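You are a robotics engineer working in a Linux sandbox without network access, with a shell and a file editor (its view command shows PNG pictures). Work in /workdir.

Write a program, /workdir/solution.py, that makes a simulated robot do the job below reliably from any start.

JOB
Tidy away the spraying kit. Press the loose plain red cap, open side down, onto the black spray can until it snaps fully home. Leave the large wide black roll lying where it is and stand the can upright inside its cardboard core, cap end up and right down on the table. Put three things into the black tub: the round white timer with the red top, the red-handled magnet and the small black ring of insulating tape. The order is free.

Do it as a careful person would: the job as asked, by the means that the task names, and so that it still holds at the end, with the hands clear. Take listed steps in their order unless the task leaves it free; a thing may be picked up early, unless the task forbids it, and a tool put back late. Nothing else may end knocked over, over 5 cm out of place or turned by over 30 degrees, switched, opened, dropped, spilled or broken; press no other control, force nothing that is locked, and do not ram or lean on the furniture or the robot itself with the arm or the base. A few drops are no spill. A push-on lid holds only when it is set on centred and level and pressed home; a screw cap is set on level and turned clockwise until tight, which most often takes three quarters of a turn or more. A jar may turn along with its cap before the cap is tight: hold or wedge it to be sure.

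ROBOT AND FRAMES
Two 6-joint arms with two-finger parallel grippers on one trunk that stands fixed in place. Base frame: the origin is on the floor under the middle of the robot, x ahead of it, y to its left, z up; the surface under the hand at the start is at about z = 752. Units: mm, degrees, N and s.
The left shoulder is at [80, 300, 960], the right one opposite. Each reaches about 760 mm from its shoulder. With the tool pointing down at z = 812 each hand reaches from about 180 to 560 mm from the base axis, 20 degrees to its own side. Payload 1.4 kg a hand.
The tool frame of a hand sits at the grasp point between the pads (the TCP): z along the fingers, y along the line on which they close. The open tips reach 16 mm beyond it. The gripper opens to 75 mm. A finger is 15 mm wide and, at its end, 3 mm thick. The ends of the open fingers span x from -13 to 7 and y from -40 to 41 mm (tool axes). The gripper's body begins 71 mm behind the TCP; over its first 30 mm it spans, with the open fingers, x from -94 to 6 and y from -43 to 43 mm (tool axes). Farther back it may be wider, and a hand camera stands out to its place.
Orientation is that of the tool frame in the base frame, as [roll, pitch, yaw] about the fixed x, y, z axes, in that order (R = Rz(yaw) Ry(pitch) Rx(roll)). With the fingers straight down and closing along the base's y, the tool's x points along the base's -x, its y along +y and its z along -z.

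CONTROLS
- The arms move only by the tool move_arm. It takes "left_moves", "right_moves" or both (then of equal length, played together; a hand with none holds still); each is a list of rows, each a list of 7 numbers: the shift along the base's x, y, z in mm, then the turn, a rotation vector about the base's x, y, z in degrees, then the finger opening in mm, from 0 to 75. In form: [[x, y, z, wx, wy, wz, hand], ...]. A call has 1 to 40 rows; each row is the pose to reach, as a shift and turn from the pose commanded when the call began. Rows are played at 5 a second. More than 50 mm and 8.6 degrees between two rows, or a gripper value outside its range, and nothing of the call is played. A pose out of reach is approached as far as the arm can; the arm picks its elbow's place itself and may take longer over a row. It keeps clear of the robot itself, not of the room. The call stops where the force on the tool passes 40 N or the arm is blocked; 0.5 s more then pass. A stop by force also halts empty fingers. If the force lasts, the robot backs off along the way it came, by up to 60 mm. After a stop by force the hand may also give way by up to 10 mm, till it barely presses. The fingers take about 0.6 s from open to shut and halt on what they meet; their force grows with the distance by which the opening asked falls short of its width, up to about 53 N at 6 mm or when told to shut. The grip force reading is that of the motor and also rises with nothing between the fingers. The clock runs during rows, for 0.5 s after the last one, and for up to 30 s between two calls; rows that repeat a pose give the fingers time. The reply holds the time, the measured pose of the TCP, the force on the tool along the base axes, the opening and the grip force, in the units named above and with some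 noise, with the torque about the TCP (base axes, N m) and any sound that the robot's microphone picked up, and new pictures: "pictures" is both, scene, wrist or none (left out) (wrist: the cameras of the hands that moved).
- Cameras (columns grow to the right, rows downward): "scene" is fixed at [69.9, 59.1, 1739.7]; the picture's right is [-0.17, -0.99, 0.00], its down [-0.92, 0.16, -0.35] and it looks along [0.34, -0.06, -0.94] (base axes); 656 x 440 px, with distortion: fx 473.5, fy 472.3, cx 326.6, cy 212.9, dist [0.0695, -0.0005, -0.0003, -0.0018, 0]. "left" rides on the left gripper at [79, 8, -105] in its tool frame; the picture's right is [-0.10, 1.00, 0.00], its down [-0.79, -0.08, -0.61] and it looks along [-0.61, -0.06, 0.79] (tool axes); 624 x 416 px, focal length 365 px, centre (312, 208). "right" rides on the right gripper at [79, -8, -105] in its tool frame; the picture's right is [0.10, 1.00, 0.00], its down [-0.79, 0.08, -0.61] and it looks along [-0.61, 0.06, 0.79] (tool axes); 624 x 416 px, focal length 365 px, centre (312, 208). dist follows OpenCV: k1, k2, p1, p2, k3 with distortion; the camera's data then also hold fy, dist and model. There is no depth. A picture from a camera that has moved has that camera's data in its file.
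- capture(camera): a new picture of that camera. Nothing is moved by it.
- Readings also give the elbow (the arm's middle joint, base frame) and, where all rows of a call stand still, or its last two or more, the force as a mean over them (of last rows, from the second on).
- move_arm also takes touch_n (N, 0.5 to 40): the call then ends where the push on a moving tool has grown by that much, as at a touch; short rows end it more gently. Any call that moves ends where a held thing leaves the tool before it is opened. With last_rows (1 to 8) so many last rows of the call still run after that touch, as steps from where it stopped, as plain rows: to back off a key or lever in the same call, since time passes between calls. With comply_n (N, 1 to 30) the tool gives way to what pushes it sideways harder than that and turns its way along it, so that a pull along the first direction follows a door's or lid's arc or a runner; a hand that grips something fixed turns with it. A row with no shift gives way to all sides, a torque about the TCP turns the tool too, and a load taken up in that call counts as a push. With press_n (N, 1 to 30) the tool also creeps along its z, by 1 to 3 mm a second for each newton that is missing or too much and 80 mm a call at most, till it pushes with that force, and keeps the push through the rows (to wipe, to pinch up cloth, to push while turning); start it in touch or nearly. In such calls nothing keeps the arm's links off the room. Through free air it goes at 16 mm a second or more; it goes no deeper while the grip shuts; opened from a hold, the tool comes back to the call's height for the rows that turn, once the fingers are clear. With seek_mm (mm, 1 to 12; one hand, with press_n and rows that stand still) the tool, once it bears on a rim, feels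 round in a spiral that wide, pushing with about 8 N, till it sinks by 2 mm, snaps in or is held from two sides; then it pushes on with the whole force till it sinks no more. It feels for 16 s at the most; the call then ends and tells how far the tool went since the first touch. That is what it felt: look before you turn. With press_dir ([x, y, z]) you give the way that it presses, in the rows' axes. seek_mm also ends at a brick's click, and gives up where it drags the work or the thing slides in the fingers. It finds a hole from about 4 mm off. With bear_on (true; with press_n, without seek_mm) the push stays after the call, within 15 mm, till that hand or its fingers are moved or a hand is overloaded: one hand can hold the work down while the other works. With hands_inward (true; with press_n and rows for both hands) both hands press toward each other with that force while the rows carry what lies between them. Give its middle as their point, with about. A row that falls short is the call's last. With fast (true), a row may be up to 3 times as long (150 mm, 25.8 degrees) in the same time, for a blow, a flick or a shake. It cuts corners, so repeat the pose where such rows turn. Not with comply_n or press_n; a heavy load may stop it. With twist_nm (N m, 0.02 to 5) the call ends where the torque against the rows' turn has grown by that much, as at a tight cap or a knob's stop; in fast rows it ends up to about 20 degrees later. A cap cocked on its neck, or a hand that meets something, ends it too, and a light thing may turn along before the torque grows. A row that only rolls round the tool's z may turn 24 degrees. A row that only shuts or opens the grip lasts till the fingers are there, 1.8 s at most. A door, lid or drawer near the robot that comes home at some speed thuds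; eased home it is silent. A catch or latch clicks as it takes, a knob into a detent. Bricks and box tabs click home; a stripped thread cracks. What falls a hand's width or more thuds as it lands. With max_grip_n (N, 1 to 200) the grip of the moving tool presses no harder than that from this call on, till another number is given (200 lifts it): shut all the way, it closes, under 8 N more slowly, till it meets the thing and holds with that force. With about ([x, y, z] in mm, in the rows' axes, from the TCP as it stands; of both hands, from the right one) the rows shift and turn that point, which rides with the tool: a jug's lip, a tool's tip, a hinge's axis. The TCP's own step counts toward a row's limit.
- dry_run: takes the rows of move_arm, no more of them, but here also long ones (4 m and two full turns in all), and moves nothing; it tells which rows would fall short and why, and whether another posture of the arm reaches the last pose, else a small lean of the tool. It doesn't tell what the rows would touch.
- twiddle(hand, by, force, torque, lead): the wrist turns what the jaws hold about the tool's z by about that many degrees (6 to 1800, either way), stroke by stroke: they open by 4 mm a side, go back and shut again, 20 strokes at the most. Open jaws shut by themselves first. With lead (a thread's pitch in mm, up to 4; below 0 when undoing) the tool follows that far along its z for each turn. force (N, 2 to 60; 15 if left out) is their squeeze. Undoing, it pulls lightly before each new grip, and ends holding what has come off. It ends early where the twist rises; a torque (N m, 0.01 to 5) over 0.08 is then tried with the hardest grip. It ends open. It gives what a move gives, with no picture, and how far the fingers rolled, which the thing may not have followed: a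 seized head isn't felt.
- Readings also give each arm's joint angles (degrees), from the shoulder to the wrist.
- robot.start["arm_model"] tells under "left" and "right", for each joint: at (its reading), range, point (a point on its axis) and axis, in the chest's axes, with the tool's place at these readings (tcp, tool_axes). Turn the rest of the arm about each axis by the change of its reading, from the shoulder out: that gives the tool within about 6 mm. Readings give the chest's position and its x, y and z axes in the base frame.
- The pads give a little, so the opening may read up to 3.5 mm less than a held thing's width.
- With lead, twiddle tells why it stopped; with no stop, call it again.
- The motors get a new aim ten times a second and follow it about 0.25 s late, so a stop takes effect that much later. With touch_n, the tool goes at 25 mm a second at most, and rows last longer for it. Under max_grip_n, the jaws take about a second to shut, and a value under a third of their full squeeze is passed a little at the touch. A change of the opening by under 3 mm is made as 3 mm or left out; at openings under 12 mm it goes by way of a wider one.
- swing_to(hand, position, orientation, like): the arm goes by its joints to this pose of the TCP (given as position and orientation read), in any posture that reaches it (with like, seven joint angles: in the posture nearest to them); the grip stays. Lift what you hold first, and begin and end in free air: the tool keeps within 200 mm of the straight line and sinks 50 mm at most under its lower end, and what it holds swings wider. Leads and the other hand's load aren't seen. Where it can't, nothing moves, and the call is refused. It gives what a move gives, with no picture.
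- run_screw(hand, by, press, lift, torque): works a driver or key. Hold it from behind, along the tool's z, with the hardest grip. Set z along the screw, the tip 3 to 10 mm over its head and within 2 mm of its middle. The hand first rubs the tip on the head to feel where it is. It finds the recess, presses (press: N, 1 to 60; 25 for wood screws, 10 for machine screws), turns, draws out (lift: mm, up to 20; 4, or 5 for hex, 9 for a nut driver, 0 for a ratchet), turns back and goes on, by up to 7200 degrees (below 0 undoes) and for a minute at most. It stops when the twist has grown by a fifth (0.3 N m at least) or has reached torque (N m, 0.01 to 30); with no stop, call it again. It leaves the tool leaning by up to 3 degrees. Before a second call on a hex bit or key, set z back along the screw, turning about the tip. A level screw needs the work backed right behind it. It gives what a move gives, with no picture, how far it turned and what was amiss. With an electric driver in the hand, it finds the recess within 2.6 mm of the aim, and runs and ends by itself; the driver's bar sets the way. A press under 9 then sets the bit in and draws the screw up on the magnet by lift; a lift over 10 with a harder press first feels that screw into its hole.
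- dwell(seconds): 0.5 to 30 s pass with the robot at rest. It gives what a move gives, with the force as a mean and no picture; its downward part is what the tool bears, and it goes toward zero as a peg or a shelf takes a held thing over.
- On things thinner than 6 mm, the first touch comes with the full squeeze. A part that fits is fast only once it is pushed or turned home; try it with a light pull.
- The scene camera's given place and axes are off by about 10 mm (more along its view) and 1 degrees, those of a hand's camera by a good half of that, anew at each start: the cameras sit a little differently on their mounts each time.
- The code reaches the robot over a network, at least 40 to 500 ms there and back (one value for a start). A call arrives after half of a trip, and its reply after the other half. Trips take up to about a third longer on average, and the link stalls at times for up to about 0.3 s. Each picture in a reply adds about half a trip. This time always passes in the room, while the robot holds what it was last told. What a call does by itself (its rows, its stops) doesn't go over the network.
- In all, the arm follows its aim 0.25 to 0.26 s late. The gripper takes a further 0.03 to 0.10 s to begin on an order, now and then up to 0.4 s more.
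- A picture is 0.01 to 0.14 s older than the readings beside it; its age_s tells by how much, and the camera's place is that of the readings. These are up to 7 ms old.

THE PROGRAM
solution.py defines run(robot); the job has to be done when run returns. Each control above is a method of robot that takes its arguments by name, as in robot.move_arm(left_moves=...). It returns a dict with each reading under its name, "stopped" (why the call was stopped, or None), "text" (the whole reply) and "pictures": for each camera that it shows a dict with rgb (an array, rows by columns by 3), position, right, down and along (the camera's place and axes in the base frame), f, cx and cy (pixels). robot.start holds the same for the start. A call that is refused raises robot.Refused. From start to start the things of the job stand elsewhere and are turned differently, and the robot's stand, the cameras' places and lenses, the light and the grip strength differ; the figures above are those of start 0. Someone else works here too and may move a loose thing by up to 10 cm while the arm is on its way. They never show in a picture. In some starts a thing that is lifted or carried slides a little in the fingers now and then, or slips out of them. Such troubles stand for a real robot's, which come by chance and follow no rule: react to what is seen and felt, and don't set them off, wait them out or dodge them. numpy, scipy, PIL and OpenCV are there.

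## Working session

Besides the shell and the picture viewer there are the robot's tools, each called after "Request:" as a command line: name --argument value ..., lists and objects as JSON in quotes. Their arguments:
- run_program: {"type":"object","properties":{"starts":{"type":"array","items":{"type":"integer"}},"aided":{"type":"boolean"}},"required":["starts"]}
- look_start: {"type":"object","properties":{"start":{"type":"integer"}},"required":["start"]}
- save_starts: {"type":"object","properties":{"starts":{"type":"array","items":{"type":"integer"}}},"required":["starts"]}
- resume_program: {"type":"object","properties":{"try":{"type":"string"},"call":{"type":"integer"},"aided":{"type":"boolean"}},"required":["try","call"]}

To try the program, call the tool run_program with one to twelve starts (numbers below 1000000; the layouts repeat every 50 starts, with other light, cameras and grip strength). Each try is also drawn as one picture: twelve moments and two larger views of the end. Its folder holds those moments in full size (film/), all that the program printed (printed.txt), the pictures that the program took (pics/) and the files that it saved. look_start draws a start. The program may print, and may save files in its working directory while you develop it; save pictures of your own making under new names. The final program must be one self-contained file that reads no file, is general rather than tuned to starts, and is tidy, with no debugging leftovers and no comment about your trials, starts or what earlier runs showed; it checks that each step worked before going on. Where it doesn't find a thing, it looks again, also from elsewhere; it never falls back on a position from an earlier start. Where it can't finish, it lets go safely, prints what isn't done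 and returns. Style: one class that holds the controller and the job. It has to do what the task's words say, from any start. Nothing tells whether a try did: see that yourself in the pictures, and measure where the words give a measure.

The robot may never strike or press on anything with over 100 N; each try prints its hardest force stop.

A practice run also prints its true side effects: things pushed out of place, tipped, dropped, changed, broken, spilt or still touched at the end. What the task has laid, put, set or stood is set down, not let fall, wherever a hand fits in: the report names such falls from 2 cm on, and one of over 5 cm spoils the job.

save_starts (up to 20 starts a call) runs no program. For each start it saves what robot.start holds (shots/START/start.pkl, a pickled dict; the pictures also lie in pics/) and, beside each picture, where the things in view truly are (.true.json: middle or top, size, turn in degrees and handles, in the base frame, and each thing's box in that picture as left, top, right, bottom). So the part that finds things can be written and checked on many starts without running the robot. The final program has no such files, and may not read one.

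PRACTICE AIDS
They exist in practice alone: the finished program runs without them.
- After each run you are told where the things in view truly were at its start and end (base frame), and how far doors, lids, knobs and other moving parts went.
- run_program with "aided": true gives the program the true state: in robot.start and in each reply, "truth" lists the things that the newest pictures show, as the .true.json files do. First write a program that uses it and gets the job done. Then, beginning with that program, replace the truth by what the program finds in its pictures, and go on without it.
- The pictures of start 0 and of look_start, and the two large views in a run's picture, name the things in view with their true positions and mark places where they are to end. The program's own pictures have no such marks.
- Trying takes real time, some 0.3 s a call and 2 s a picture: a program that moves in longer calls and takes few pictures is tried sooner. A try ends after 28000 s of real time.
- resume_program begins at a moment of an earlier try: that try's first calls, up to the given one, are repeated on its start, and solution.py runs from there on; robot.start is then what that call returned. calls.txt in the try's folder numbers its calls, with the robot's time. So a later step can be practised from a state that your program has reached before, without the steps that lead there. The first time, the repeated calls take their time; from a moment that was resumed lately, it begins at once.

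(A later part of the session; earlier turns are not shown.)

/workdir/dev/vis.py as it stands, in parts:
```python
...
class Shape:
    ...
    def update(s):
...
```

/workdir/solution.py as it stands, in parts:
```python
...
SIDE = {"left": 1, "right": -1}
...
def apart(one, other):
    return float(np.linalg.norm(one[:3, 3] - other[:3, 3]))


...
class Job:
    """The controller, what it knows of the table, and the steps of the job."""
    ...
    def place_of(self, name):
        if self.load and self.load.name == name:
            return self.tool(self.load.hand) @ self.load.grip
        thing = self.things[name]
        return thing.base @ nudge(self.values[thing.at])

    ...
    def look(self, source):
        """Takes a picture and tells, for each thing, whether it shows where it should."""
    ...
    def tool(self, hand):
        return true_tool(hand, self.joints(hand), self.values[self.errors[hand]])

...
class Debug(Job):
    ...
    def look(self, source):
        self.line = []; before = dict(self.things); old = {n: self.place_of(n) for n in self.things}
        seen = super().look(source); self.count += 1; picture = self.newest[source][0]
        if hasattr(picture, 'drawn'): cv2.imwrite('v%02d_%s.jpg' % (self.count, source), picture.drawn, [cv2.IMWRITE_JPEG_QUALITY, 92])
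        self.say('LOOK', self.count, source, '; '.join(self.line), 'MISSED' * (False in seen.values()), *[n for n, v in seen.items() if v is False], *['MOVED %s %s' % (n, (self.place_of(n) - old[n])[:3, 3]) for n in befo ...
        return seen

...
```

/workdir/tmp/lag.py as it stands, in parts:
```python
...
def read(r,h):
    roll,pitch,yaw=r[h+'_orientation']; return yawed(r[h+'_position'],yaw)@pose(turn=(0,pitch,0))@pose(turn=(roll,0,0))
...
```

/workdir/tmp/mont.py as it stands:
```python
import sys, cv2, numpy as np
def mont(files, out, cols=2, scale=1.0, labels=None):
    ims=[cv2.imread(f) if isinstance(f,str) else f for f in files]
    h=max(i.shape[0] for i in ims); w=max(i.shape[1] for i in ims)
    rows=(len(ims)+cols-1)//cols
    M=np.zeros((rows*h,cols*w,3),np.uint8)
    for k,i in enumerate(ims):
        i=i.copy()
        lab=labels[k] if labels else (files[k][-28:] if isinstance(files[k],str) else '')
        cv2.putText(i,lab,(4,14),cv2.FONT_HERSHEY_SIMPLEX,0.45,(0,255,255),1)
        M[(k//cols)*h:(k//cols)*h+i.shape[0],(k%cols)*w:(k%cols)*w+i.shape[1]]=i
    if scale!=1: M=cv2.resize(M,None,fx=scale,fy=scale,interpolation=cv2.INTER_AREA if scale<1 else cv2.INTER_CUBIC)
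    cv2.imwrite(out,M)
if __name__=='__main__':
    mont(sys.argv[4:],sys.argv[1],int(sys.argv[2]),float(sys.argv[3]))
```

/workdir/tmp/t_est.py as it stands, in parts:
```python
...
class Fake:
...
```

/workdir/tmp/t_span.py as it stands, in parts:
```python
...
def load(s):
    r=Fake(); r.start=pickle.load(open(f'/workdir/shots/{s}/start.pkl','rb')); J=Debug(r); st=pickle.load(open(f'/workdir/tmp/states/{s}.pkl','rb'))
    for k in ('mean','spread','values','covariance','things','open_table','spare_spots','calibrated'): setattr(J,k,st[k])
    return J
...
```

```bash
cd /workdir; sed -n '/252.4 PLAN/,/438.4 PLAN/p' runs/023_start118/log.txt | grep -v "fingers . 75" | cut -c1-200 | grep -vE "g [lr] \[ 25[0-9]" | head -120; python tmp/mont.py tmp/m.png 3 0.8 runs/023_start118/v{27_scene,28_left,29_left,31_left,33_left,35_left,36_left,37_left,38_left}.jpg
```

```text
252.4 PLAN tape left tilt 30 at [ -5.  -23.5  21.9] w 14 from [329.  91. 750.] hd -98 gap 15 -> tub [24.  0.  3.] hd -11 gap 8 rest [0. 0. 0.] score 6.3
266.6   fingers l 38 -> 37.7 grip 0.0
271.6   g l [306.  99. 807.] miss [ 1.  -0.  -1.6 -0.1 -0.3  0.2] F [-1.2, 0.4, -0.2] b0 o 37.7 
271.6 LOOK 28 left roll 0.7/0.65; tape 1.0/0.50; can 0.1/0.00  MOVED roll [  4.6 -12.8  -0.2]
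271.6   fingers l 38 -> 37.7 grip 0.1
273.6   g l [307. 100. 790.] miss [-1.7 -0.1  1.   0.4  0.1 -0. ] F [0.2, 0.2, 2.6] b0 o 37.7 
275.0   g l [307. 100. 775.] miss [ 1.3  0.2  0.6 -0.2  0.2 -0.4] F [0.3, 0.4, 2.7] b0 o 37.7 
276.2   g l [307. 100. 774.] miss [-0.3 -0.8 -0.3  0.1  0.1  0.1] F [0.8, 0.6, 3.0] b0 o 37.7 
276.2 LOOK 29 left roll 0.7/0.65; tape 0.8/0.47  MOVED roll [ 0.3 -2.3  0. ]
280.3   fingers l 0 -> 15.2 grip 13.5
282.6   g l [307. 100. 803.] miss [-1.3  0.2  0.4  0.2  0.   0.1] F [0.4, 0.9, 0.3] b0 o 0.0 stopped in row 4 (left hand): the held thing left the tool; 
282.6 TROUBLE the tape has slipped from the fingers
284.0   fingers l 14.0 -> 14.1 grip 0.1
285.2   g l [305. 100. 812.] miss [-0.3  0.7 -1.1  0.1  0.1 -0.2] F [-2.4, -0.1, -2.9] b0 o 14.1 
286.4   g l [305. 100. 826.] miss [ 0.7 -0.7  0.1  0.   0.  -0. ] F [1.2, 0.7, -2.8] b0 o 14.1 
288.4   g l [305. 100. 894.] miss [-1.6 -0.1 -0.4 -0.1 -0.1  0.1] F [-0.8, 1.1, -2.4] b0 o 14.1 
295.2 LOOK 30 scene roll 1.0/0.79; timer 1.0/0.87; tub 1.0/0.83; can 1.0/0.86  MOVED roll [-3.5  9.9  0. ]
295.2 search tape 325,90:0.81 305,-290:0.28 455,-235:0.25 730,585:0.28
295.2 SURVEY {'tub': [561, 72, 750], 'roll': [463, -237, 750], 'timer': [484, 189, 750], 'can': [354, -109, 750], 'tape': [324, 90, 750]} real 572 cpu 78 s, call 139
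295.2 PLAN tape left tilt 30 at [ -5.  -23.5  21.9] w 14 from [324.  90. 750.] hd -110 gap 18 -> tub [24.  0.  3.] hd -11 gap 8 rest [0. 0. 0.] score 6.3
309.6   fingers l 38 -> 37.7 grip 0.2
315.0   g l [303. 103. 822.] miss [-0.9 -0.1 -2.1  0.1 -0.2  0.3] F [-2.1, 1.6, 0.2] b0 o 37.7 
316.2   g l [303. 103. 807.] miss [-0.5 -1.4  1.6  0.2 -0.1 -0. ] F [1.5, -0.4, 1.4] b0 o 37.7 
316.2 LOOK 31 left roll 0.7/0.53; tape 1.0/0.32; can 0.5/0.61 MISSED tape MOVED roll [-2.3 -9.2 -0.4]
316.2 TROUBLE the tape is no longer where it was
318.2   g l [303. 104. 816.] miss [-1.8  1.5 -3.   0.6  0.3 -0.3] F [1.2, 0.2, -2.7] b0 o 37.7 
319.7   g l [303. 104. 830.] miss [ 0.5 -0.2  1.  -0.2  0.1  0.1] F [0.8, 0.9, -2.5] b0 o 37.7 
321.8   g l [303. 104. 898.] miss [ 0.7 -0.4 -0.5 -0.2  0.  -0. ] F [1.8, 1.0, -1.5] b0 o 37.7 
328.6 LOOK 32 scene roll 1.0/0.78; timer 1.0/0.87; tape 1.0/0.83; tub 1.0/0.83; can 1.0/0.86  MOVED roll [ 0.  11.1  0.2]
328.6 SURVEY {'tub': [561, 72, 750], 'roll': [461, -236, 750], 'timer': [483, 189, 750], 'can': [354, -110, 750], 'tape': [323, 90, 750]} real 626 cpu 91 s, call 149
328.6 PLAN tape left tilt 30 at [ -5.  -23.5  21.9] w 14 from [323.  90. 750.] hd -111 gap 18 -> tub [24.  0.  3.] hd -11 gap 8 rest [0. 0. 0.] score 6.3
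342.9   fingers l 38 -> 37.7 grip 0.0
348.3   g l [303. 103. 822.] miss [-0.  -0.2 -0.9 -0.2 -0.1 -0.1] F [-2.7, 1.9, 0.7] b0 o 37.7 
349.5   g l [303. 103. 807.] miss [-1.5  0.4  0.5  0.1 -0.   0.3] F [-0.3, 0.0, 2.5] b0 o 37.7 
349.5 LOOK 33 left roll 0.6/0.51; tape 1.0/0.34; can 0.5/0.51 MISSED tape MOVED roll [ 0.1 -2.4 -0.3]
349.5 TROUBLE the tape is no longer where it was
351.4   g l [301. 104. 815.] miss [-2.5 -0.8 -2.1  1.   0.2 -0.2] F [0.9, 0.4, -3.3] b0 o 37.7 
352.6   g l [301. 104. 829.] miss [-0.4  0.5  1.  -0.2 -0.1 -0. ] F [-0.1, -0.4, -2.0] b0 o 37.7 
354.6   g l [301. 104. 897.] miss [ 3.   0.1 -0.3 -0.4 -0.1 -0.1] F [0.3, 0.0, -1.9] b0 o 37.7 
361.5 LOOK 34 scene roll 1.0/0.78; timer 1.0/0.87; tape 1.0/0.83; tub 1.0/0.83; can 1.0/0.86  MOVED roll [0.2 2.3 0.1]
361.5 SURVEY {'tub': [561, 72, 750], 'roll': [462, -236, 750], 'timer': [483, 189, 750], 'can': [354, -110, 751], 'tape': [323, 90, 750]} real 680 cpu 104 s, call 159
361.5 PLAN tape left tilt 30 at [ -5.  -23.5  21.9] w 14 from [323.  90. 750.] hd -111 gap 18 -> tub [24.  0.  3.] hd -11 gap 8 rest [0. 0. 0.] score 6.3
376.6   fingers l 38 -> 37.7 grip 0.1
382.1   g l [303. 103. 822.] miss [-0.1 -0.9  0.   0.3 -0.2  0.3] F [-4.3, 2.9, 1.8] b0 o 37.7 
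383.3   g l [303. 103. 807.] miss [ 0.5 -0.1  0.1 -0.1 -0.1  0. ] F [-0.5, 0.4, 2.0] b0 o 37.7 
383.3 LOOK 35 left roll 0.7/0.51; tape 1.0/0.33; can 0.4/0.48 MISSED tape
385.2   g l [303. 103. 822.] miss [-2.4  0.1 -1.8  0.5  0.1 -0.3] F [1.5, 1.3, -3.2] b0 o 37.7 
386.6   g l [317. 140. 837.] miss [-0.5  0.2  0.3  0.2  0.   0.2] F [-1.9, -0.8, -3.3] b0 o 37.7 
386.6 LOOK 36 left roll 1.0/0.45; tape 1.0/0.36; can 0.5/0.75  MOVED tape [ 1.7  6.9 -0.2]
388.7   g l [303. 103. 822.] miss [ 2.  -0.8  1.4 -0.5 -0.1  0.2] F [-0.3, 1.6, 1.8] b0 o 37.7 
390.0   g l [303. 103. 807.] miss [ 0.4  0.2  0.8 -0.  -0.1  0. ] F [0.4, 0.1, 2.2] b0 o 37.7 
390.0   fingers l 38 -> 37.7 grip 0.1
391.1   g l [305. 110. 807.] miss [-2.   0.3 -1.7  0.2  0.1 -0.2] F [1.3, -1.0, -0.5] b0 o 37.7 
392.5   g l [305. 110. 789.] miss [ 2.3 -0.1  1.8 -0.5 -0.1  0.2] F [-0.2, -0.6, 3.8] b0 o 37.7 
394.1   g l [305. 110. 775.] miss [-1.7  0.2 -2.9  0.5  0.2 -0.1] F [-4.0, 2.0, 1.8] b0 o 37.7 
395.5   g l [305. 110. 774.] miss [-0.8  1.5 -0.7  0.3  0.1 -0.3] F [0.6, -0.3, -1.7] b0 o 37.7 
395.5 LOOK 37 left roll 0.6/0.66; tape 0.8/0.26; can 0.3/0.73 MISSED tape
397.3   g l [304. 110. 772.] miss [ 0.7 -0.7  0.3 -0.3 -0.  -0. ] F [0.4, -0.4, 0.2] b0 o 37.7 
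400.5   fingers l 0 -> 15.2 grip 13.0
402.1   g l [305. 107. 803.] miss [ 0.3  1.2  0.2  0.3  0.1 -0.3] F [-1.3, -1.3, -3.9] b0 o 14.8 
402.1 LOOK 38 left tape 0.8/0.25 d[ 1.9 -1.2 -0.9 -0.2 -0.4 -0.1]; roll 0.7/0.66; can 0.5/0.75 MISSED tape
409.1   g l [416. 217. 981.] miss [ 1.  -1.9  1.9 -0.4 -0.1  0.6] F [-4.2, 0.3, -1.9] b0 o 14.4 
409.1 LOOK 39 left tape 0.8/0.82 d[ 2.9 -1.1 -1.7  0.2 -3.6 -0.2]; timer 0.7/0.88; tub 1.0/0.78  MOVED tub [ 0.5  2.8 -0. ] MOVED tape [ 2.4 -3.  -1.4]
413.0   g l [575.  58. 887.] miss [-0.4  0.5  0.7  0.1 -0.  -0.4] F [-11.4, 4.8, -2.6] b0 o 14.4 
414.3   g l [575.  58. 872.] miss [-2.   0.5 -1.4 -0.2  0.3  0.2] F [2.1, -0.4, 1.3] b0 o 14.4 
414.3 LOOK 40 left tape 0.8/0.57 d[-0.2 -0.1  0.1  0.1 -0.1 -0. ]; tub 0.4/0.91  MOVED tub [-2.6 -1.8 -0.2]
416.5   g l [573.  56. 841.] miss [ 1.2  1.4  0.5 -0.1  0.3 -0. ] F [-2.3, 1.3, 0.8] b0 o 14.4 
417.9   g l [573.  56. 826.] miss [ 0.3  0.7  0.5 -0.   0.   0. ] F [0.9, 0.1, 1.6] b0 o 14.4 
419.3   g l [573.  56. 810.] miss [ 0.4 -0.9  1.   0.1 -0.1  0. ] F [4.3, -1.9, 1.0] b0 o 14.4 
420.8   g l [573.  56. 795.] miss [-0.6  0.3 -2.2  0.1 -0.1 -0.1] F [4.5, -1.7, 0.5] b0 o 14.4 
422.2   g l [573.  56. 777.] miss [ 0.2 -1.3  4.3  0.2 -0.4 -0. ] F [-3.6, 2.8, 2.4] b0 o 14.4 
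423.4   g l [573.  56. 776.] miss [ 2.4 -1.7  5.1  0.1 -0.8 -0.1] F [-7.3, 4.1, 3.5] b0 o 14.4 
424.6   g l [573.  56. 777.] miss [ 2.9 -1.2  3.8  0.1 -0.6 -0.1] F [-4.6, 1.5, 4.5] b0 o 14.4 
425.8   g l [573.  56. 777.] miss [ 2.6 -2.5  3.1  0.1 -0.7 -0. ] F [-1.2, 0.7, 5.8] b0 o 14.4 
427.4   fingers l 24 -> 24.1 grip 0.1
428.5   g l [577.  54. 790.] miss [ -5.8   3.6 -12.3   0.4  -1.4  -0.3] F [6.0, -3.9, -2.0] b0 o 24.4 
429.9   g l [577.  54. 804.] miss [-2.7  0.3 -2.5 -0.   0.3  0.2] F [-6.9, 4.1, -0.1] b0 o 24.4 
432.1   g l [577.  54. 877.] miss [-1.6  1.  -2.2  0.   0.2 -0. ] F [-8.0, 3.9, -3.5] b0 o 24.4 
432.1 LOOK 41 left tape 0.6/0.40; tub 0.4/0.81 
438.4 LOOK 42 scene roll 1.0/0.79; timer 1.0/0.88; tub 1.0/0.84; can 1.0/0.86 
438.4 SURVEY {'tub': [561, 71, 749], 'roll': [463, -237, 749], 'timer': [483, 189, 750], 'can': [354, -111, 752]} real 802 cpu 119 s, call 198
438.4 PLAN timer left tilt 35 at [-0.3  0.  48. ] w 62 from [483. 189. 750.] hd -15 gap 22 -> tub [26. -3. 22.] hd -35 gap 14 rest [0. 0. 0.] score 11.5
```

View /workdir/tmp/m.png

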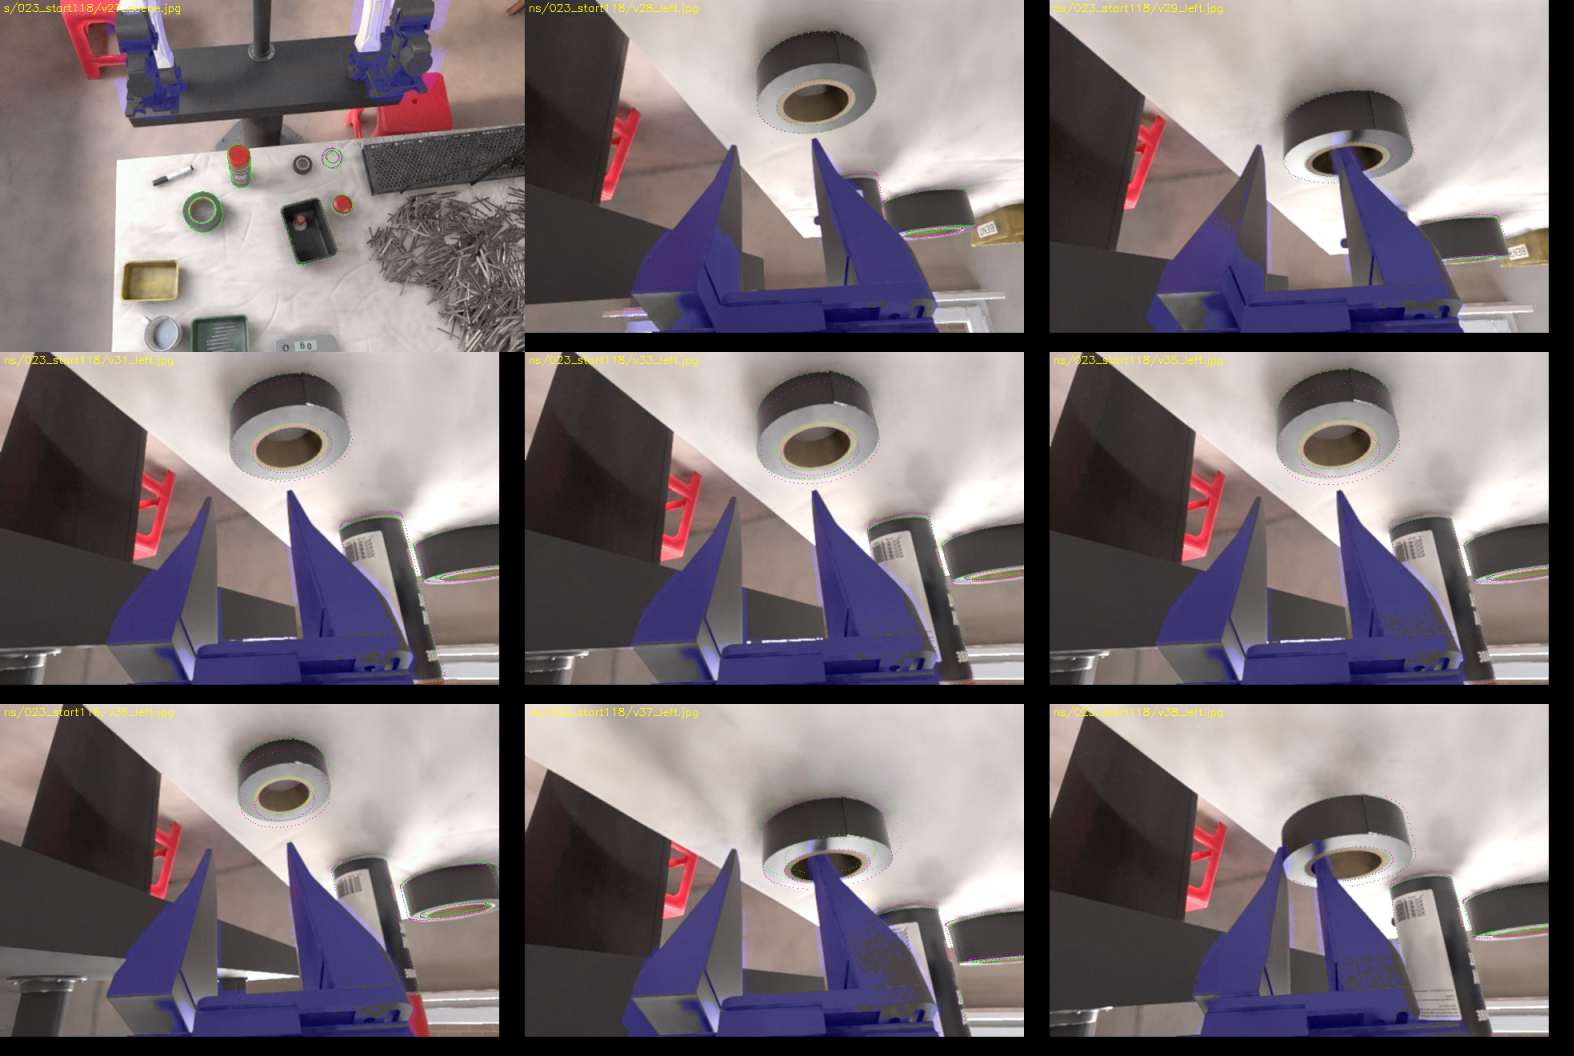

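```bash
cd /workdir && sed -n 330,640p src/p1.py
```

```text
            chosen = chosen & thinned
            groups.append((ring_points(shape, r, z)[chosen], tangents[chosen], normals[chosen] * run + up * rise, kind))
    for i, (run, rise) in enumerate(slopes):
        count = int(lengths[i] / shape.gap + 0.5)
        here, beside = facing[i][:shape.arc], np.roll(facing[i][:shape.arc], -1)
        for j in np.nonzero((here * beside < 0) & (rise > 0.05))[0]:
            share = here[j] / (here[j] - beside[j])
            normal = normals[j] * (1 - share) + normals[(j + 1) % shape.arc] * share
            normal /= np.linalg.norm(normal)
            r, z = (shape.corners[i] + spans[i] * (np.arange(count)[:, None] + 0.5) / max(count, 1)).T
            points = np.append(shape.centres[j], 0) + np.outer(r, normal) + np.outer(z, up)
            groups.append((points, normal * run + up * rise, up * run - normal * rise, shape.outlines[i]))
    edges = make_edges(groups)
    # Seen at a glancing angle, a red top mirrors the room and its far edge is lost.
    mirrored = (edges.kinds == RED) & (edges.points[:, 2] > shape.height - 5) & (edges.points[:, :2] @ eye[:2] < 0)
    mirrored &= eye[2] - shape.height < 0.35 * math.hypot(*eye[:2])
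    edges = some_edges(edges, ~mirrored & ~hides(shape, edges.points, eye))
    if shape.core.any() or WHITE in edges.kinds:
        # White tells only against the thing itself, and black only against something else.
        backed = hides(shape, edges.points, 4 * edges.points - 3 * eye)
        edges.kinds[(edges.kinds == WHITE) & ~backed] = ANY
        edges = some_edges(edges, (edges.kinds != DARK) | ~backed)
    return edges


CAP_SEAT = 147.0
TUB_FLOOR = 3.0
CAP_PROFILE = [(32.1, 0, RED, RED), (31.7, 46.8, RED, NONE), (30.6, 49.5, RED, NONE), (28.2, 51, RED, NONE),
               (0, 51, RED, NONE)]
CAN_TOP = [(32.2, 128, ANY, NONE), (32.2, 140.5, ANY, NONE), (31.3, 145.5, ANY, ANY), (24.9, 158.1, ANY, NONE),
           (15.7, 164.4, NONE, NONE), (15.5, 167, NONE, NONE), (7.4, 167, WHITE, NONE), (7, 179, WHITE, WHITE),
           (0, 179, WHITE, NONE)]
SHAPES = {
    "cap": make_shape(CAP_PROFILE),
    # The can's sides help to find it, but the label on them would mislead a close fit.
    "whole can": make_shape([(31.8, 0, ANY, NONE)] + CAN_TOP),
    "can": make_shape([(31.8, 0, ANY, NONE), (32.2, 10, NONE, NONE)] + CAN_TOP),
    "capped can": make_shape([(31.8, 0, FAINT, NONE)] + [(r, CAP_SEAT + z, *kinds) for r, z, *kinds in CAP_PROFILE]),
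    "roll": make_shape([(57.05, 0, DARK, NONE), (57.05, 48, DARK, NONE), (41.2, 48, NONE, LIGHT),
                        (38.1, 48, NONE, NONE), (38.1, 0, NONE, NONE)]),
    "tape": make_shape([(30.65, 0, DARK, NONE), (30.65, 19, DARK, NONE), (20.6, 19, NONE, LIGHT),
                        (18.5, 19, NONE, NONE), (18.5, 0, NONE, NONE)]),
    "timer": make_shape([(31, 0, NONE, NONE), (31, 34, NONE, NONE), (30.5, 50.1, RED, RED), (27.8, 56.9, RED, NONE),
                         (19.9, 60.9, RED, NONE), (0, 62, RED, NONE)]),
    "magnet": make_shape([(20.6, 0, FAINT, NONE), (20.9, 9.5, FAINT, NONE), (6.7, 12.5, RED, RED), (6.5, 22.4, RED, NONE),
                          (11.4, 37, RED, NONE), (12.4, 62, RED, NONE), (8, 71, RED, NONE), (0, 71, RED, NONE)], gap=2),
    "tub": make_shape([(8.8, 0, DARK, NONE), (20.7, 79.3, DARK, NONE), (22.1, 80.1, DARK, NONE), (21.7, 85, DARK, NONE),
                       (17.5, 85, NONE, NONE), (6, TUB_FLOOR, NONE, NONE), (0, TUB_FLOOR, NONE, NONE)],
                      core=(67, 39.5), gap=5),
}


# ---------------------------------------------------------------------------------------- hands

def box(xs, ys, zs):
    return list(itertools.product(xs, ys, zs))


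def hand_pieces(hand, opening):
    """Convex pieces of the fingers and the gripper's body, in the tool's axes."""
    pieces = []
    for side in (-1, 1):
        finger = [[(6, 37.5, 16), (6, 40.5, 16), (-7, 37.5, 17), (6, 44.5, -9), (6, 37.5, -9), (-29, 38.3, -9)],
                  [(6, 44.5, -9), (6, 61, -49), (-29, 38.3, -9), (6, 38, -9)] + box((6, -82), (41, 61), (-68,))]
        if side < 0:
            finger += [box((6, -60), (0, 61), (-62.4, -70)), box((6, -60), (0, 32), (-62.4, -78))]
        pieces += [(np.array(piece) + (0, (opening - 75) / 2, 0)) * (1, side, 1) for piece in finger]
    pieces.append(np.array(box((-1, -90), (-43, 43), (-69, -90))))
    return [piece * (1, -SIDE[hand], 1) for piece in pieces]


def finger_edges(hand):
    """The edges that the open fingers show to their own camera."""
    lines = [((-1, 1), (6, 40.95, 12), (6, 44.3, -7), (0, -1, 0)),
             ((-1, 1), (6, 46.75, -15), (6, 58.85, -44), (0, -1, 0)),
             ((-1, 1), (-8.4, 37.2, 13), (-45.9, 39.4, -28), (0, 1, 0)),
             ((-1, 1), (6, 38.2, 16), (6, 38.7, 16), (0, 0, -1)),
             ((-1,), (6, 60.8, -55), (6, 60.8, -65), (0, -1, 0)),
             ((1,), (2.5, 60.8, -61.8), (-24, 60.8, -61.8), (0, -1, 0)),
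             ((-1,), (6, 25, -62.45), (6, 8, -62.45), (0, 0, -1)),
             ((1,), (-1.45, 2, -69), (-1.45, 16, -69), (0, 0, -1))]
    groups = []
    for sides, first, last, inward in lines:
        for side in sides:
            mirror = np.array([1, -side * SIDE[hand], 1])
            points = np.linspace(first, last, max(2, int(math.dist(first, last) / 2.5))) * mirror
            groups.append((points, (points[-1] - points[0]) / math.dist(first, last), inward * mirror, DARK))
    return make_edges(groups)


def camera_mount(hand):
    """The hand camera's pose in the tool's axes, as drawn."""
    side = SIDE[hand]
    axes = [(-0.098 * side, 0.995, 0), (-0.787, -0.077 * side, -0.612), (-0.609, -0.06 * side, 0.791)]
    return tidy_pose((79, 8 * side, -105), axes)


def hand_balls(hand, opening, mount):
    """Balls (x, y, z, radius) that cover the hand, its camera and its wrist, in the tool's axes."""
    balls = []
    for z in (15, 11, 6, 0, -7, -15, -24, -34, -44, -54, -62):
        far = np.interp(z, (-54, -43, -28, 13, 16), (-91, -62, -46, -8.4, -5))
        outer = np.interp(z, (-49, -9, 16), (61, 44.5, 40.5))
        for x in np.linspace(6, far, 2 + int((6 - far) / 9)):
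            thick = outer if z < -50 else np.interp(x, (far, 6), (max(40.5, outer - 10), outer))
            for y in [thick] + [37.5] * (z > -20 or x in (6, far)):
                balls += [(x, side * (y + (opening - 75) / 2), z, 0) for side in (-1, 1)]
    balls += [(*point, 9) for point in box(np.linspace(-3, -85, 7), np.linspace(-34, 34, 6), (-72,))]
    balls += [(-44, 0, z, 30) for z in range(-100, -200, -15)] + [(-105, 0, -170, 45)]
    eye = carry(mount, np.array([0, 0, -12.0]))
    balls += [(*point, 6) for point in np.linspace((-15, 0, eye[2] - 5), eye - (0, 0, 5), 14)] + [(*eye, 18)]
    return np.array(balls)


# ------------------------------------------------------------------------------------- pictures

CLOTH_TINT = np.array([1.04, 0.99, 0.97], np.float32)


def make_picture(shot, shrink=1):
    """A camera's reply, freed of its brightness and colour cast and made ready for fitting."""
    rgb = cv2.resize(np.asarray(shot["rgb"], np.float32), None, fx=1 / shrink, fy=1 / shrink, interpolation=cv2.INTER_AREA)
    white = np.percentile(rgb.mean(2), 90)
    bright = rgb[rgb.mean(2) > 0.7 * white]
    rgb = rgb / (white * np.median(bright / bright.mean(1, keepdims=True), axis=0) / CLOTH_TINT)
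    grey, redness = rgb.mean(2), rgb[..., 0] - rgb[..., 1:].max(2)
    red = (redness > 0.07) & (redness > 0.22 * rgb[..., 0])
    nearby = cv2.dilate(cv2.blur(grey, (5, 5)), np.ones((35, 35)))  # Under a bright light, black has a sheen.
    dark = (grey < np.maximum(0.5, 0.62 * nearby)) & (np.ptp(rgb, axis=2) < 0.06 + 0.25 * grey)
    return Record(placed=tidy_pose(shot["position"], [shot["right"], shot["down"], shot["along"]]),
                  focal=np.array([shot["f"], shot.get("fy", shot["f"])]) / shrink, bend=shot.get("dist"),
                  centre=np.array([shot["cx"], shot["cy"]]) / shrink - 0.5, rgb=rgb, on_hand=False,
                  free=np.ones(grey.shape, bool), jaws=Record(mask=np.zeros(grey.shape, bool), mount=pose(), opening=0),
                  layers=[(redness, red), (-grey, dark), (grey, None), (grey, grey > 0.65)] + [(grey, None)] * 2, slopes={})


def project(picture, points):
    """Pixels of points that are given in the camera's axes."""
    depth = np.maximum(points[..., 2], 1)
    x, y = np.clip(points[..., 0] / depth, -5, 5), np.clip(points[..., 1] / depth, -5, 5)
    if picture.bend is not None:
        k1, k2, p1, p2, k3 = picture.bend
        r2 = np.minimum(x * x + y * y, 2)
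        scale = 1 + r2 * (k1 + r2 * (k2 + r2 * k3))
        x, y = (x * scale + 2 * p1 * x * y + p2 * (r2 + 2 * x * x), y * scale + p1 * (r2 + 2 * y * y) + 2 * p2 * x * y)
    return np.stack([x, y], -1) * picture.focal + picture.centre


def look_up(image, pixels):
    """An image's values at pixels; zero outside."""
    grid = pixels.reshape(-1, pixels.shape[-2], 2).astype(np.float32)
    return cv2.remap(image, grid, None, cv2.INTER_LINEAR).reshape(pixels.shape[:-1] + image.shape[2:])


def in_view(picture, pixels, also=False):
    return look_up((picture.free | also).astype(np.float32), pixels) > 0.99


def edges_in_view(picture, points, stark):
    """Which edge points, given in the camera's axes, show. Stark ones between the fingers show against them."""
    pixels, jaws = project(picture, points), picture.jaws
    between = stark & (np.abs(carry(jaws.mount, points)[:, 1]) < jaws.opening / 2 + 2)
    return (points[:, 2] > 30) & np.where(between, in_view(picture, pixels, jaws.mask), in_view(picture, pixels))


def cover(picture, points, grow):
    """The mask of the convex hull of points that are given in the camera's axes."""
    mask = np.zeros(picture.free.shape, np.uint8)
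    hull = cv2.convexHull(np.round(project(picture, points)).astype(np.int32))
    cv2.fillConvexPoly(mask, hull, 1)
    cv2.polylines(mask, [hull], True, 1, max(1, int(2 * grow)))
    return mask > 0


def edge_pixels(picture, edges, placed):
    """Pixels and outward normals of the edges of a thing that is placed so before the camera."""
    pixels, along, inner = (project(picture, carry(placed, edges.points + 0.1 * step))
                            for step in (0, edges.tangents, edges.inward))
    normals = (along - pixels)[:, ::-1] * (-1, 1)
    normals /= np.maximum(np.linalg.norm(normals, axis=1, keepdims=True), 1e-9)
    return pixels, normals * np.where(((inner - pixels) * normals).sum(1) > 0, -1, 1)[:, None]


def contrast(picture, pixels, normals, kinds, blur):
    """The slope of each edge's own colour across it and along it, at pixels of shape (..., edges, 2)."""
    height = picture.free.shape[0]
    if blur not in picture.slopes:
        stack = []
        for kind, (layer, coloured) in enumerate(picture.layers):
            smooth = cv2.GaussianBlur(layer, (0, 0), blur)
            weight = (picture.free | picture.jaws.mask & (kind == RED)).astype(np.float32)
            if coloured is not None:
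                weight *= cv2.dilate(coloured.astype(np.uint8), np.ones((5 + 2 * int(blur),) * 2))
            weight[[0, -1]] = 0
            stack.append(np.dstack([cv2.Sobel(smooth, -1, *order, scale=-1 / 8) * weight for order in ((1, 0), (0, 1))]))
        picture.slopes[blur] = np.vstack(stack)
    rows = np.clip(pixels[..., 1], 0, height - 1) + kinds * height
    slope = look_up(picture.slopes[blur], np.stack([pixels[..., 0], rows], -1))
    across = slope[..., 0] * normals[:, 0] + slope[..., 1] * normals[:, 1]
    along = np.abs(slope[..., 0] * normals[:, 1] - slope[..., 1] * normals[:, 0])
    return np.where(kinds >= ANY, np.abs(across), across), along


def evidence(picture, pixels, normals, kinds, blur, lenience=2.0):
    """From 0 to 1: how well the picture bears out these edges. With little lenience, every kind has to show."""
    across, along = contrast(picture, pixels, normals, kinds, blur)
    strength = np.maximum(across - 1.5 * along, 0) * math.hypot(blur, 1) * np.where(kinds == ANY, 0.6, 1)
    members = (kinds[:, None] == np.unique(kinds)).astype(np.float32)
    counts = members.sum(0)
    means = strength / (strength + 0.02) @ members / counts
    weights = np.minimum(counts, 12) * np.where(np.unique(kinds) == FAINT, 0.15, 1)
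    return np.exp(np.log(means + lenience) @ weights / weights.sum()) - lenience


def edge_offsets(picture, pixels, normals, kinds, reach):
    """How far out the nearest fitting step in colour lies from each pixel, and a weight for it."""
    steps = np.arange(-reach - 1, reach + 2)
    across, along = contrast(picture, pixels + normals * steps[:, None, None], normals, kinds, 0.7)
    middle = across[1:-1]
    peaks = (middle >= across[:-2]) & (middle >= across[2:]) & (middle > along[1:-1])
    best = (np.sqrt(np.abs(middle)) * peaks * np.exp(-0.6 * (steps[1:-1, None] / reach) ** 2)).argmax(0)
    each = np.arange(len(pixels))
    before, peak, after = (across[best + i, each] for i in range(3))
    fine = np.clip(0.5 * (before - after) / np.minimum(before - 2 * peak + after, -1e-9), -0.5, 0.5)
    return steps[best + 1] + fine, np.clip((peak - 0.008) / 0.03, 0, 1) * peaks[best, each]


def pixel_motion(picture, points, placed):
    """How the pixels of points move with a nudge of the thing."""
    pixels = project(picture, carry(placed, points))
    return np.stack([(project(picture, carry(placed @ nudge(step), points)) - pixels) * 100
                     for step in np.eye(6) / 100], -1)


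def rough_search(picture, edges, placed, covariance):
    """The nudge that brings the edges onto the picture's, sought along the two least certain ways."""
    pixels, normals = edge_pixels(picture, edges, placed)
    motion, root = pixel_motion(picture, edges.points, placed), np.linalg.cholesky(covariance)
    _, sizes, ways = np.linalg.svd((motion.mean(0) @ root))
    step = 1.5 if sizes[0] < 8 else 3
    ranges = [np.arange(-count, count + 1) * step / size for size in sizes for count in [int(3.3 * size / step)]]
    grid = np.stack(np.meshgrid(*ranges), -1).reshape(-1, 2)
    nudges = grid @ ways[:2] @ root.T
    moved = pixels + (nudges @ motion.reshape(-1, 6).T).reshape(len(nudges), -1, 2)
    scores = evidence(picture, moved, normals, edges.kinds, 1.2 if step < 2 else 2.4)
    return nudges[(scores - 0.008 * (grid ** 2).sum(1)).argmax()]


def fit_outline(picture, edges_at, expected, covariance):
    """Fits a thing's pose before the camera, from the expected one. None where too little of it is in view."""
    edges = edges_at(expected)
    if len(edges.points) < 12:
        return None
    change, prior = rough_search(picture, edges, expected, covariance), np.linalg.inv(covariance)
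    for reach in (7, 5, 3, 2, 2):
        placed = expected @ nudge(change)
        edges = edges_at(placed) if reach > 2 else edges
        if len(edges.points) < 12:
            return None
        pixels, normals = edge_pixels(picture, edges, placed)
        offsets, weights = edge_offsets(picture, pixels, normals, edges.kinds, reach)
        motion = (pixel_motion(picture, edges.points, placed) * normals[..., None]).sum(1)
        step = np.zeros(6)
        for _ in range(3):
            robust = weights / (1 + ((motion @ step - offsets) / (0.3 * reach)) ** 2) / (0.35 * reach) ** 2
            step = np.linalg.solve(motion.T @ (motion * robust[:, None]) + prior,
                                   motion.T @ (robust * offsets) - prior @ change)
        change = change + step
    # What all edges of one picture have in common is no better known for there being many of them.
    scale = picture.focal[0] / np.linalg.norm(placed[:3, 3])
    common = np.column_stack([motion * (0.4, 0.4, 0.4, 0.7, 0.7, 0.4), 0.8 * normals,
                              np.full(len(offsets), math.hypot(0.3, 0.3 * scale))])
    trust = robust * min(1, 40 / len(offsets)) / (1 + (0.4 * scale) ** 2)
    system = np.column_stack([common, motion, motion @ step - offsets]) * np.sqrt(trust)[:, None]
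    reduced = np.linalg.qr(np.vstack([system, np.eye(9, 16)]), mode="r")[9:15, 9:]
    placed = expected @ nudge(change)
    outline = *edge_pixels(picture, edges, placed), edges.kinds
    return Record(placed=placed, rows=reduced[:, :6], misfit=reduced[:, 6], edges=len(offsets),
                  swell=float(robust @ (offsets - motion @ step) / (robust.sum() + 1e-6)),
                  score=float(evidence(picture, *outline, 1.2)), strict=float(evidence(picture, *outline, 1.2, 0.1)))


def sweep(picture, camera, shape, rests, places):
    """For each place on the table, how well the picture shows the shape there, and in which rest pose."""
    to_camera = inverse(camera)
    scores = np.zeros((len(rests), len(places)))
    tile = 0.15 * np.linalg.norm(places.mean(0) - camera[:3, 3])
    _, tiles = np.unique(np.floor(places[:, :2] / tile), axis=0, return_inverse=True)
    for number in range(tiles.max() + 1):
        chosen = np.nonzero(tiles.ravel() == number)[0]
        middle = places[chosen].mean(0)
        for i, rest in enumerate(rests):
            placed = to_camera @ shifted(rest, middle)
            edges = shape_edges(shape, inverse(placed)[:3, 3])
            strides = 1 + np.bincount(edges.kinds)[edges.kinds] // 36
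            edges = some_edges(edges, np.arange(len(strides)) % strides == 0)
            points = carry(placed, edges.points) + ((places[chosen] - middle) @ camera[:3, :3])[:, None]
            normals = edge_pixels(picture, edges, placed)[1]
            scores[i, chosen] = evidence(picture, project(picture, points), normals, edges.kinds, 1.2, 0.1)
    return scores.max(0), scores.argmax(0)
```

View /workdir/runs/023_start118/v35_left.jpg

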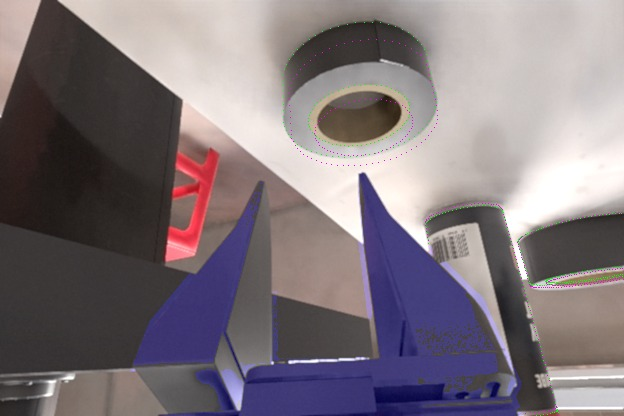

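```bash
cd /workdir/tmp && cat t_wrist.py t_find.py; cat t_plan.py | head -20; ls ../runs/023_start118/pics | head -8; cat r0.txt r1.txt | cut -c1-250 | grep -E "NOWAY|LEFT|POOR|SHORT"; cat r0.txt r1.txt | wc -l
```

```text
"""Track scores in the wrist cameras' start pictures."""
import sys; sys.path.insert(0,'/workdir/tmp')
from t_plan import *
ALL=sorted(int(d) for d in os.listdir('/workdir/shots') if d.isdigit())
def one(s):
    r=Fake(); r.start=pickle.load(open(f'/workdir/shots/{s}/start.pkl','rb')); J=Debug(r); T=true_things(s); out={}
    for n in T: J.note(n,yawed([*T[n],TABLE],truth(s).get('plastic tub',{'yaw':0})['yaw']),loose=1)
    def trace(kind,*a):
        if kind=='track' and a[2]>0.4 and a[3]: out[s,a[0],a[1]]=a[3].score
    J.trace=trace
    for h in SIDE: Job.look(J,h)
    return out
if __name__=='__main__':
    from multiprocessing import Pool
    R={}
    for o in Pool(2).map(one,ALL,1): R.update(o)
    pickle.dump(R,open('wrist_%s.pkl'%sys.argv[1],'wb'))
    for n in NAMES:
        v=sorted((x,k[0],k[1][0]) for k,x in R.items() if k[2]==n)
        if v: print(n,len(v),'median %.2f'%np.median([x[0] for x in v]),*['%d%s:%.2f'%(s,h,x) for x,s,h in v[:8]])
"""Scene detection on saved starts. Prints good/bad score per thing and its visible share."""
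import sys; sys.path.insert(0,'/workdir/tmp')
from t_plan import *
ALL=sorted(int(d) for d in os.listdir('/workdir/shots') if d.isdigit())
def one(s):
    r=Fake(); r.start=pickle.load(open(f'/workdir/shots/{s}/start.pkl','rb')); J=Debug(r); S={}
    J.trace=lambda kind,*a: S.__setitem__(a[0],sorted(a[1],key=lambda e:-e[1])) if kind=='search' else None
    Job.look(J,'scene'); pic,view=J.newest['scene']; J.find_missing(pic,view); T=true_things(s); out={}
    for n in NAMES:
        if n not in T: continue
        good=[v for p,v in S.get(n,[]) if math.dist(p,T[n])<45]; bad=[v for p,v in S.get(n,[]) if math.dist(p,T[n])>=45]
        st='' if n in J.things and math.dist(T[n],J.place_of(n)[:2,3])<45 else 'NO' if n not in J.things else 'WRONG'
        e=J.edge_finder(pic,J.camera(view),n,SHAPES[n]); e(inverse(J.camera(view))@yawed([*T[n],TABLE],truth(s).get('plastic tub',{'yaw':0})['yaw']))
        out[n]=(st,max(good+[0]),max(bad+[0]),e.share)
    return out
if __name__=='__main__':
    from multiprocessing import Pool
    starts=eval(sys.argv[1]); R=dict(zip(starts,Pool(2).map(one,starts,1)))
    if len(sys.argv)>2: pickle.dump(R,open('/workdir/tmp/find_%s.pkl'%sys.argv[2],'wb'))
    for n in NAMES:
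        v=[(s,*R[s][n]) for s in R if n in R[s]]; vis=[x for x in v if x[4]>0.85]
        print(n,'visible %d'%len(vis),'low:',*['%d:%.2f%s'%(x[0],x[2],x[1]) for x in sorted(vis,key=lambda x:x[2])[:9]],'| median %.2f'%np.median([x[2] for x in vis]),'| bad:',*['%d:%.2f'%(x[0],x[3]) for x in sorted(v,key=lambda x:-x[3])[:7]],'| WRONG',[x[0] for x in v if x[1]=='WRONG'])
import sys,pickle,time,os; sys.path.insert(0,'/workdir'); sys.path.insert(0,'/workdir/tmp'); os.chdir('/workdir/tmp')
from solution import *
from t_scene import true_things, truth
class Fake:
    def capture(s,camera): return {'pictures':{camera:s.start['pictures'][camera]}}
def load(s):
    r=Fake(); r.start=pickle.load(open(f'/workdir/shots/{s}/start.pkl','rb')); J=Debug(r); J.look('scene'); J.find_missing(*J.newest['scene']); T=true_things(s); notes=[]
    for n in J.missing():
        notes.append('no '+n)
        if n in T: J.note(n,yawed([*T[n],TABLE],truth(s)['plastic tub']['yaw']))
    for n in T:
        if math.dist(T[n],J.place_of(n)[:2,3])>45: notes.append('WRONG '+n)
    J.map_clutter(*J.newest['scene']); J.calibrated=set(SIDE)
    return J,notes
if __name__=='__main__':
  for s in eval(sys.argv[1]):
    t0=time.time(); J,out=load(s); os.replace('map.png',f'map{s}.png')
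    for n in ('cap','tape','timer','magnet','can'):
        if n not in J.things or n=='can' and 'roll' not in J.things: continue
        for k in range(3):
000_left.json
000_left.png
000_right.json
000_right.png
000_scene.json
000_scene.png
004_scene.json
004_scene.png
0
```

```bash
ps aux | grep t_route | head; cat /workdir/tmp/r0.txt /workdir/tmp/r1.txt | cut -c1-200; ls /workdir/runs/023_start118/pics | wc -l; grep -n "def capture" -r /workdir/runs/023_start118/solution.py; head -20 /workdir/runs/023_start118/calls.txt
```

```text
agent     4712  0.0  0.0   4320  2636 ?        S    16:28   0:00 grep t_route
128
1 2.5 s move_arm
2 5.1 s move_arm
3 5.4 s capture
4 11.3 s move_arm
5 11.6 s capture
6 14.5 s move_arm
7 14.8 s capture
8 18.9 s move_arm
9 19.1 s capture
10 21.0 s move_arm
11 23.9 s move_arm
12 25.1 s move_arm
13 25.5 s capture
14 27.0 s move_arm
15 28.4 s move_arm
16 29.8 s move_arm
17 31.1 s move_arm
18 31.4 s capture
19 34.1 s move_arm
20 35.7 s move_arm
```

```bash
cd /workdir/tmp && cat ../runs/023_start118/pics/006_*.json | head -40; cat > t_replay.py <<'E'
"""Replays the pictures of runs from the pickled states; gathers track scores. usage: t_replay.py tag runglob"""
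import sys,glob,json; sys.path.insert(0,'/workdir/tmp')
from t_span import *
from PIL import Image
def calls(run):
    out=[]
    with open(f'{run}/calls.pkl','rb') as f:
        while True:
            try: out.append(pickle.load(f))
            except EOFError: return out
def shot(run,n,cam):
    p=f'{run}/pics/{n+1:03d}_{cam}'; d=json.load(open(p+'.json')); d['rgb']=np.array(Image.open(p+'.png').convert('RGB')); return d
START=pickle.load(open('/workdir/shots/0/start.pkl','rb'))
def one(run):
    out={}; J=None; r=Fake(); r.start=START
    for n,name,kw,reply,_ in calls(run):
        if J:
            if name=='capture':
                cam=kw['camera']; s=shot(run,n,cam); r.capture=lambda camera:{'pictures':{camera:s}}
                def trace(kind,*a):
                    if kind=='track' and a[2]>0.4 and a[3]: out[run.split('/')[-1],n,cam,a[1]]=(a[3].score,a[2],apart(a[3].placed,a[6]))
                J.trace=trace; Job.look(J,cam)
            else:
                J.readings.update(reply)
                for h in SIDE:
                    if h+'_moves' in kw: J.openings[h]=kw[h+'_moves'][-1][-1]
                    if J.openings[h]==0:
                        for nm in [nm for nm in J.things if nm!='roll' and math.dist(J.place_of(nm)[:2,3],J.tool(h)[:2,3])<(110 if nm=='tub' else 45) and J.tool(h)[2,3]<J.place_of(nm)[2,3]+J.things[nm].shape.height+5]: del J.things[nm]
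        if os.path.exists(f'{run}/state{n}.pkl'):
            J=Debug(r); vars(J).update(pickle.load(open(f'{run}/state{n}.pkl','rb')))
            if J.load: del J.things[J.load.name]; J.load=None
    return out
if __name__=='__main__':
    R={}
    for run in sorted(glob.glob('/workdir/runs/'+sys.argv[2])): R.update(one(run))
    pickle.dump(R,open('replay_%s.pkl'%sys.argv[1],'wb'))
E
cp ../solution.py /tmp/sol_before.py; time OPENBLAS_NUM_THREADS=1 python t_replay.py old "023_start118"; python -c "
import pickle
R=pickle.load(open('replay_old.pkl','rb'))
print([(k[1],k[3],round(v[0],2)) for k,v in R.items() if k[3] in ('tape','roll') and k[2]!='scene'])"
```

```text
cat: '../runs/023_start118/pics/006_*.json': No such file or directory
Traceback (most recent call last):
  File "/workdir/tmp/t_replay.py", line 35, in <module>
    for run in sorted(glob.glob('/workdir/runs/'+sys.argv[2])): R.update(one(run))
                                                                         ~~~^^^^^
  File "/workdir/tmp/t_replay.py", line 19, in one
    cam=kw['camera']; s=shot(run,n,cam); r.capture=lambda camera:{'pictures':{camera:s}}
                        ~~~~^^^^^^^^^^^
  File "/workdir/tmp/t_replay.py", line 12, in shot
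    p=f'{run}/pics/{n+1:03d}_{cam}'; d=json.load(open(p+'.json')); d['rgb']=np.array(Image.open(p+'.png').convert('RGB')); return d
                                                 ~~~~^^^^^^^^^^^
FileNotFoundError: [Errno 2] No such file or directory: '/workdir/runs/023_start118/pics/006_right.json'

real	0m0.775s
user	0m0.299s
sys	0m0.092s
Traceback (most recent call last):
  File "<string>", line 3, in <module>
    R=pickle.load(open('replay_old.pkl','rb'))
                  ~~~~^^^^^^^^^^^^^^^^^^^^^^^
FileNotFoundError: [Errno 2] No such file or directory: 'replay_old.pkl'
```

```bash
cd /workdir/runs/023_start118 && ls pics | grep json | tr '\n' ' '; grep -c capture calls.txt; grep capture calls.txt | head -8; cat pics/004_scene.json
```

```text
000_left.json 000_right.json 000_scene.json 004_scene.json 007_right.json 009_right.json 012_right.json 017_right.json 023_right.json 027_right.json 032_right.json 036_right.json 053_right.json 057_scene.json 060_left.json 062_left.json 065_left.json 068_left.json 075_left.json 095_left.json 099_scene.json 102_right.json 111_right.json 115_right.json 120_right.json 123_right.json 137_right.json 141_scene.json 144_left.json 149_scene.json 153_left.json 157_left.json 167_scene.json 172_left.json 178_scene.json 183_left.json 189_scene.json 194_left.json 197_left.json 204_left.json 208_left.json 211_left.json 214_left.json 228_left.json 231_scene.json 233_left.json 238_left.json 242_left.json 245_left.json 249_left.json 259_left.json 262_scene.json 264_left.json 269_left.json 285_left.json 288_scene.json 290_right.json 296_right.json 300_right.json 302_right.json 304_right.json 305_scene.json 318_right.json 321_scene.json 61
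3 5.4 s capture
5 11.6 s capture
7 14.8 s capture
9 19.1 s capture
13 25.5 s capture
18 31.4 s capture
21 36.0 s capture
25 44.0 s capture
{"position": [839.2, -96.9, 2069.3], "right": [0.0938, 0.9956, 0.0], "down": [0.9347, -0.0881, -0.3444], "along": [-0.3428, 0.0323, -0.9388], "f": 549.3, "cx": 326.6, "cy": 212.9, "fy": 547.9, "dist": [0.0695, -0.0005, -0.0003, -0.0018, 0], "model": "radial", "age_s": 0.049}
```

```bash
cd /workdir/tmp && python - <<'E'
s=open('t_replay.py').read()
s=s.replace("""def shot(run,n,cam):
    p=f'{run}/pics/{n+1:03d}_{cam}';""","""def shot(p):
    p=p[:-5];""")
s=s.replace("""    for n,name,kw,reply,_ in calls(run):
""","""    files=[f for f in sorted(glob.glob(run+'/pics/*.json')) if '/000_' not in f]
    for n,name,kw,reply,_ in calls(run):
        if name=='capture': file=files.pop(0); assert kw['camera'] in file
""").replace("shot(run,n,cam)","shot(file)")
open('t_replay.py','w').write(s)
E
time OPENBLAS_NUM_THREADS=1 python t_replay.py old "023_start118"; python -c "
import pickle
R=pickle.load(open('replay_old.pkl','rb'))
print([(k[1],k[3],round(v[0],2)) for k,v in R.items() if k[3] in ('tape','roll') and k[2]!='scene'])"
```

```text
[(5, 'tape', 0.9), (7, 'tape', 0.91), (9, 'roll', 0.87), (25, 'roll', 0.46), (28, 'roll', 0.81), (28, 'tape', 0.9), (42, 'roll', 0.81), (42, 'tape', 0.91), (51, 'roll', 0.43), (97, 'tape', 0.91), (118, 'tape', 0.02), (126, 'roll', 0.65), (126, 'tape', 0.5), (130, 'roll', 0.65), (130, 'tape', 0.47), (143, 'roll', 0.53), (143, 'tape', 0.32), (153, 'roll', 0.51), (153, 'tape', 0.34), (163, 'roll', 0.51), (163, 'tape', 0.33), (166, 'roll', 0.45), (166, 'tape', 0.36), (173, 'roll', 0.66), (173, 'tape', 0.2), (177, 'roll', 0.66), (212, 'roll', 0.72), (261, 'roll', 0.79), (265, 'roll', 0.79), (267, 'roll', 0.88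)]
real	0m26.246s
user	0m14.076s
sys	0m1.497s
```

```bash
cd /workdir/tmp && export OPENBLAS_NUM_THREADS=1 && timeout 570 python t_replay.py old "02[23]_*"; ls -la replay_old.pkl
```

```text
-rw-r--r-- 1 agent agent 202147 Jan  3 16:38 replay_old.pkl
```

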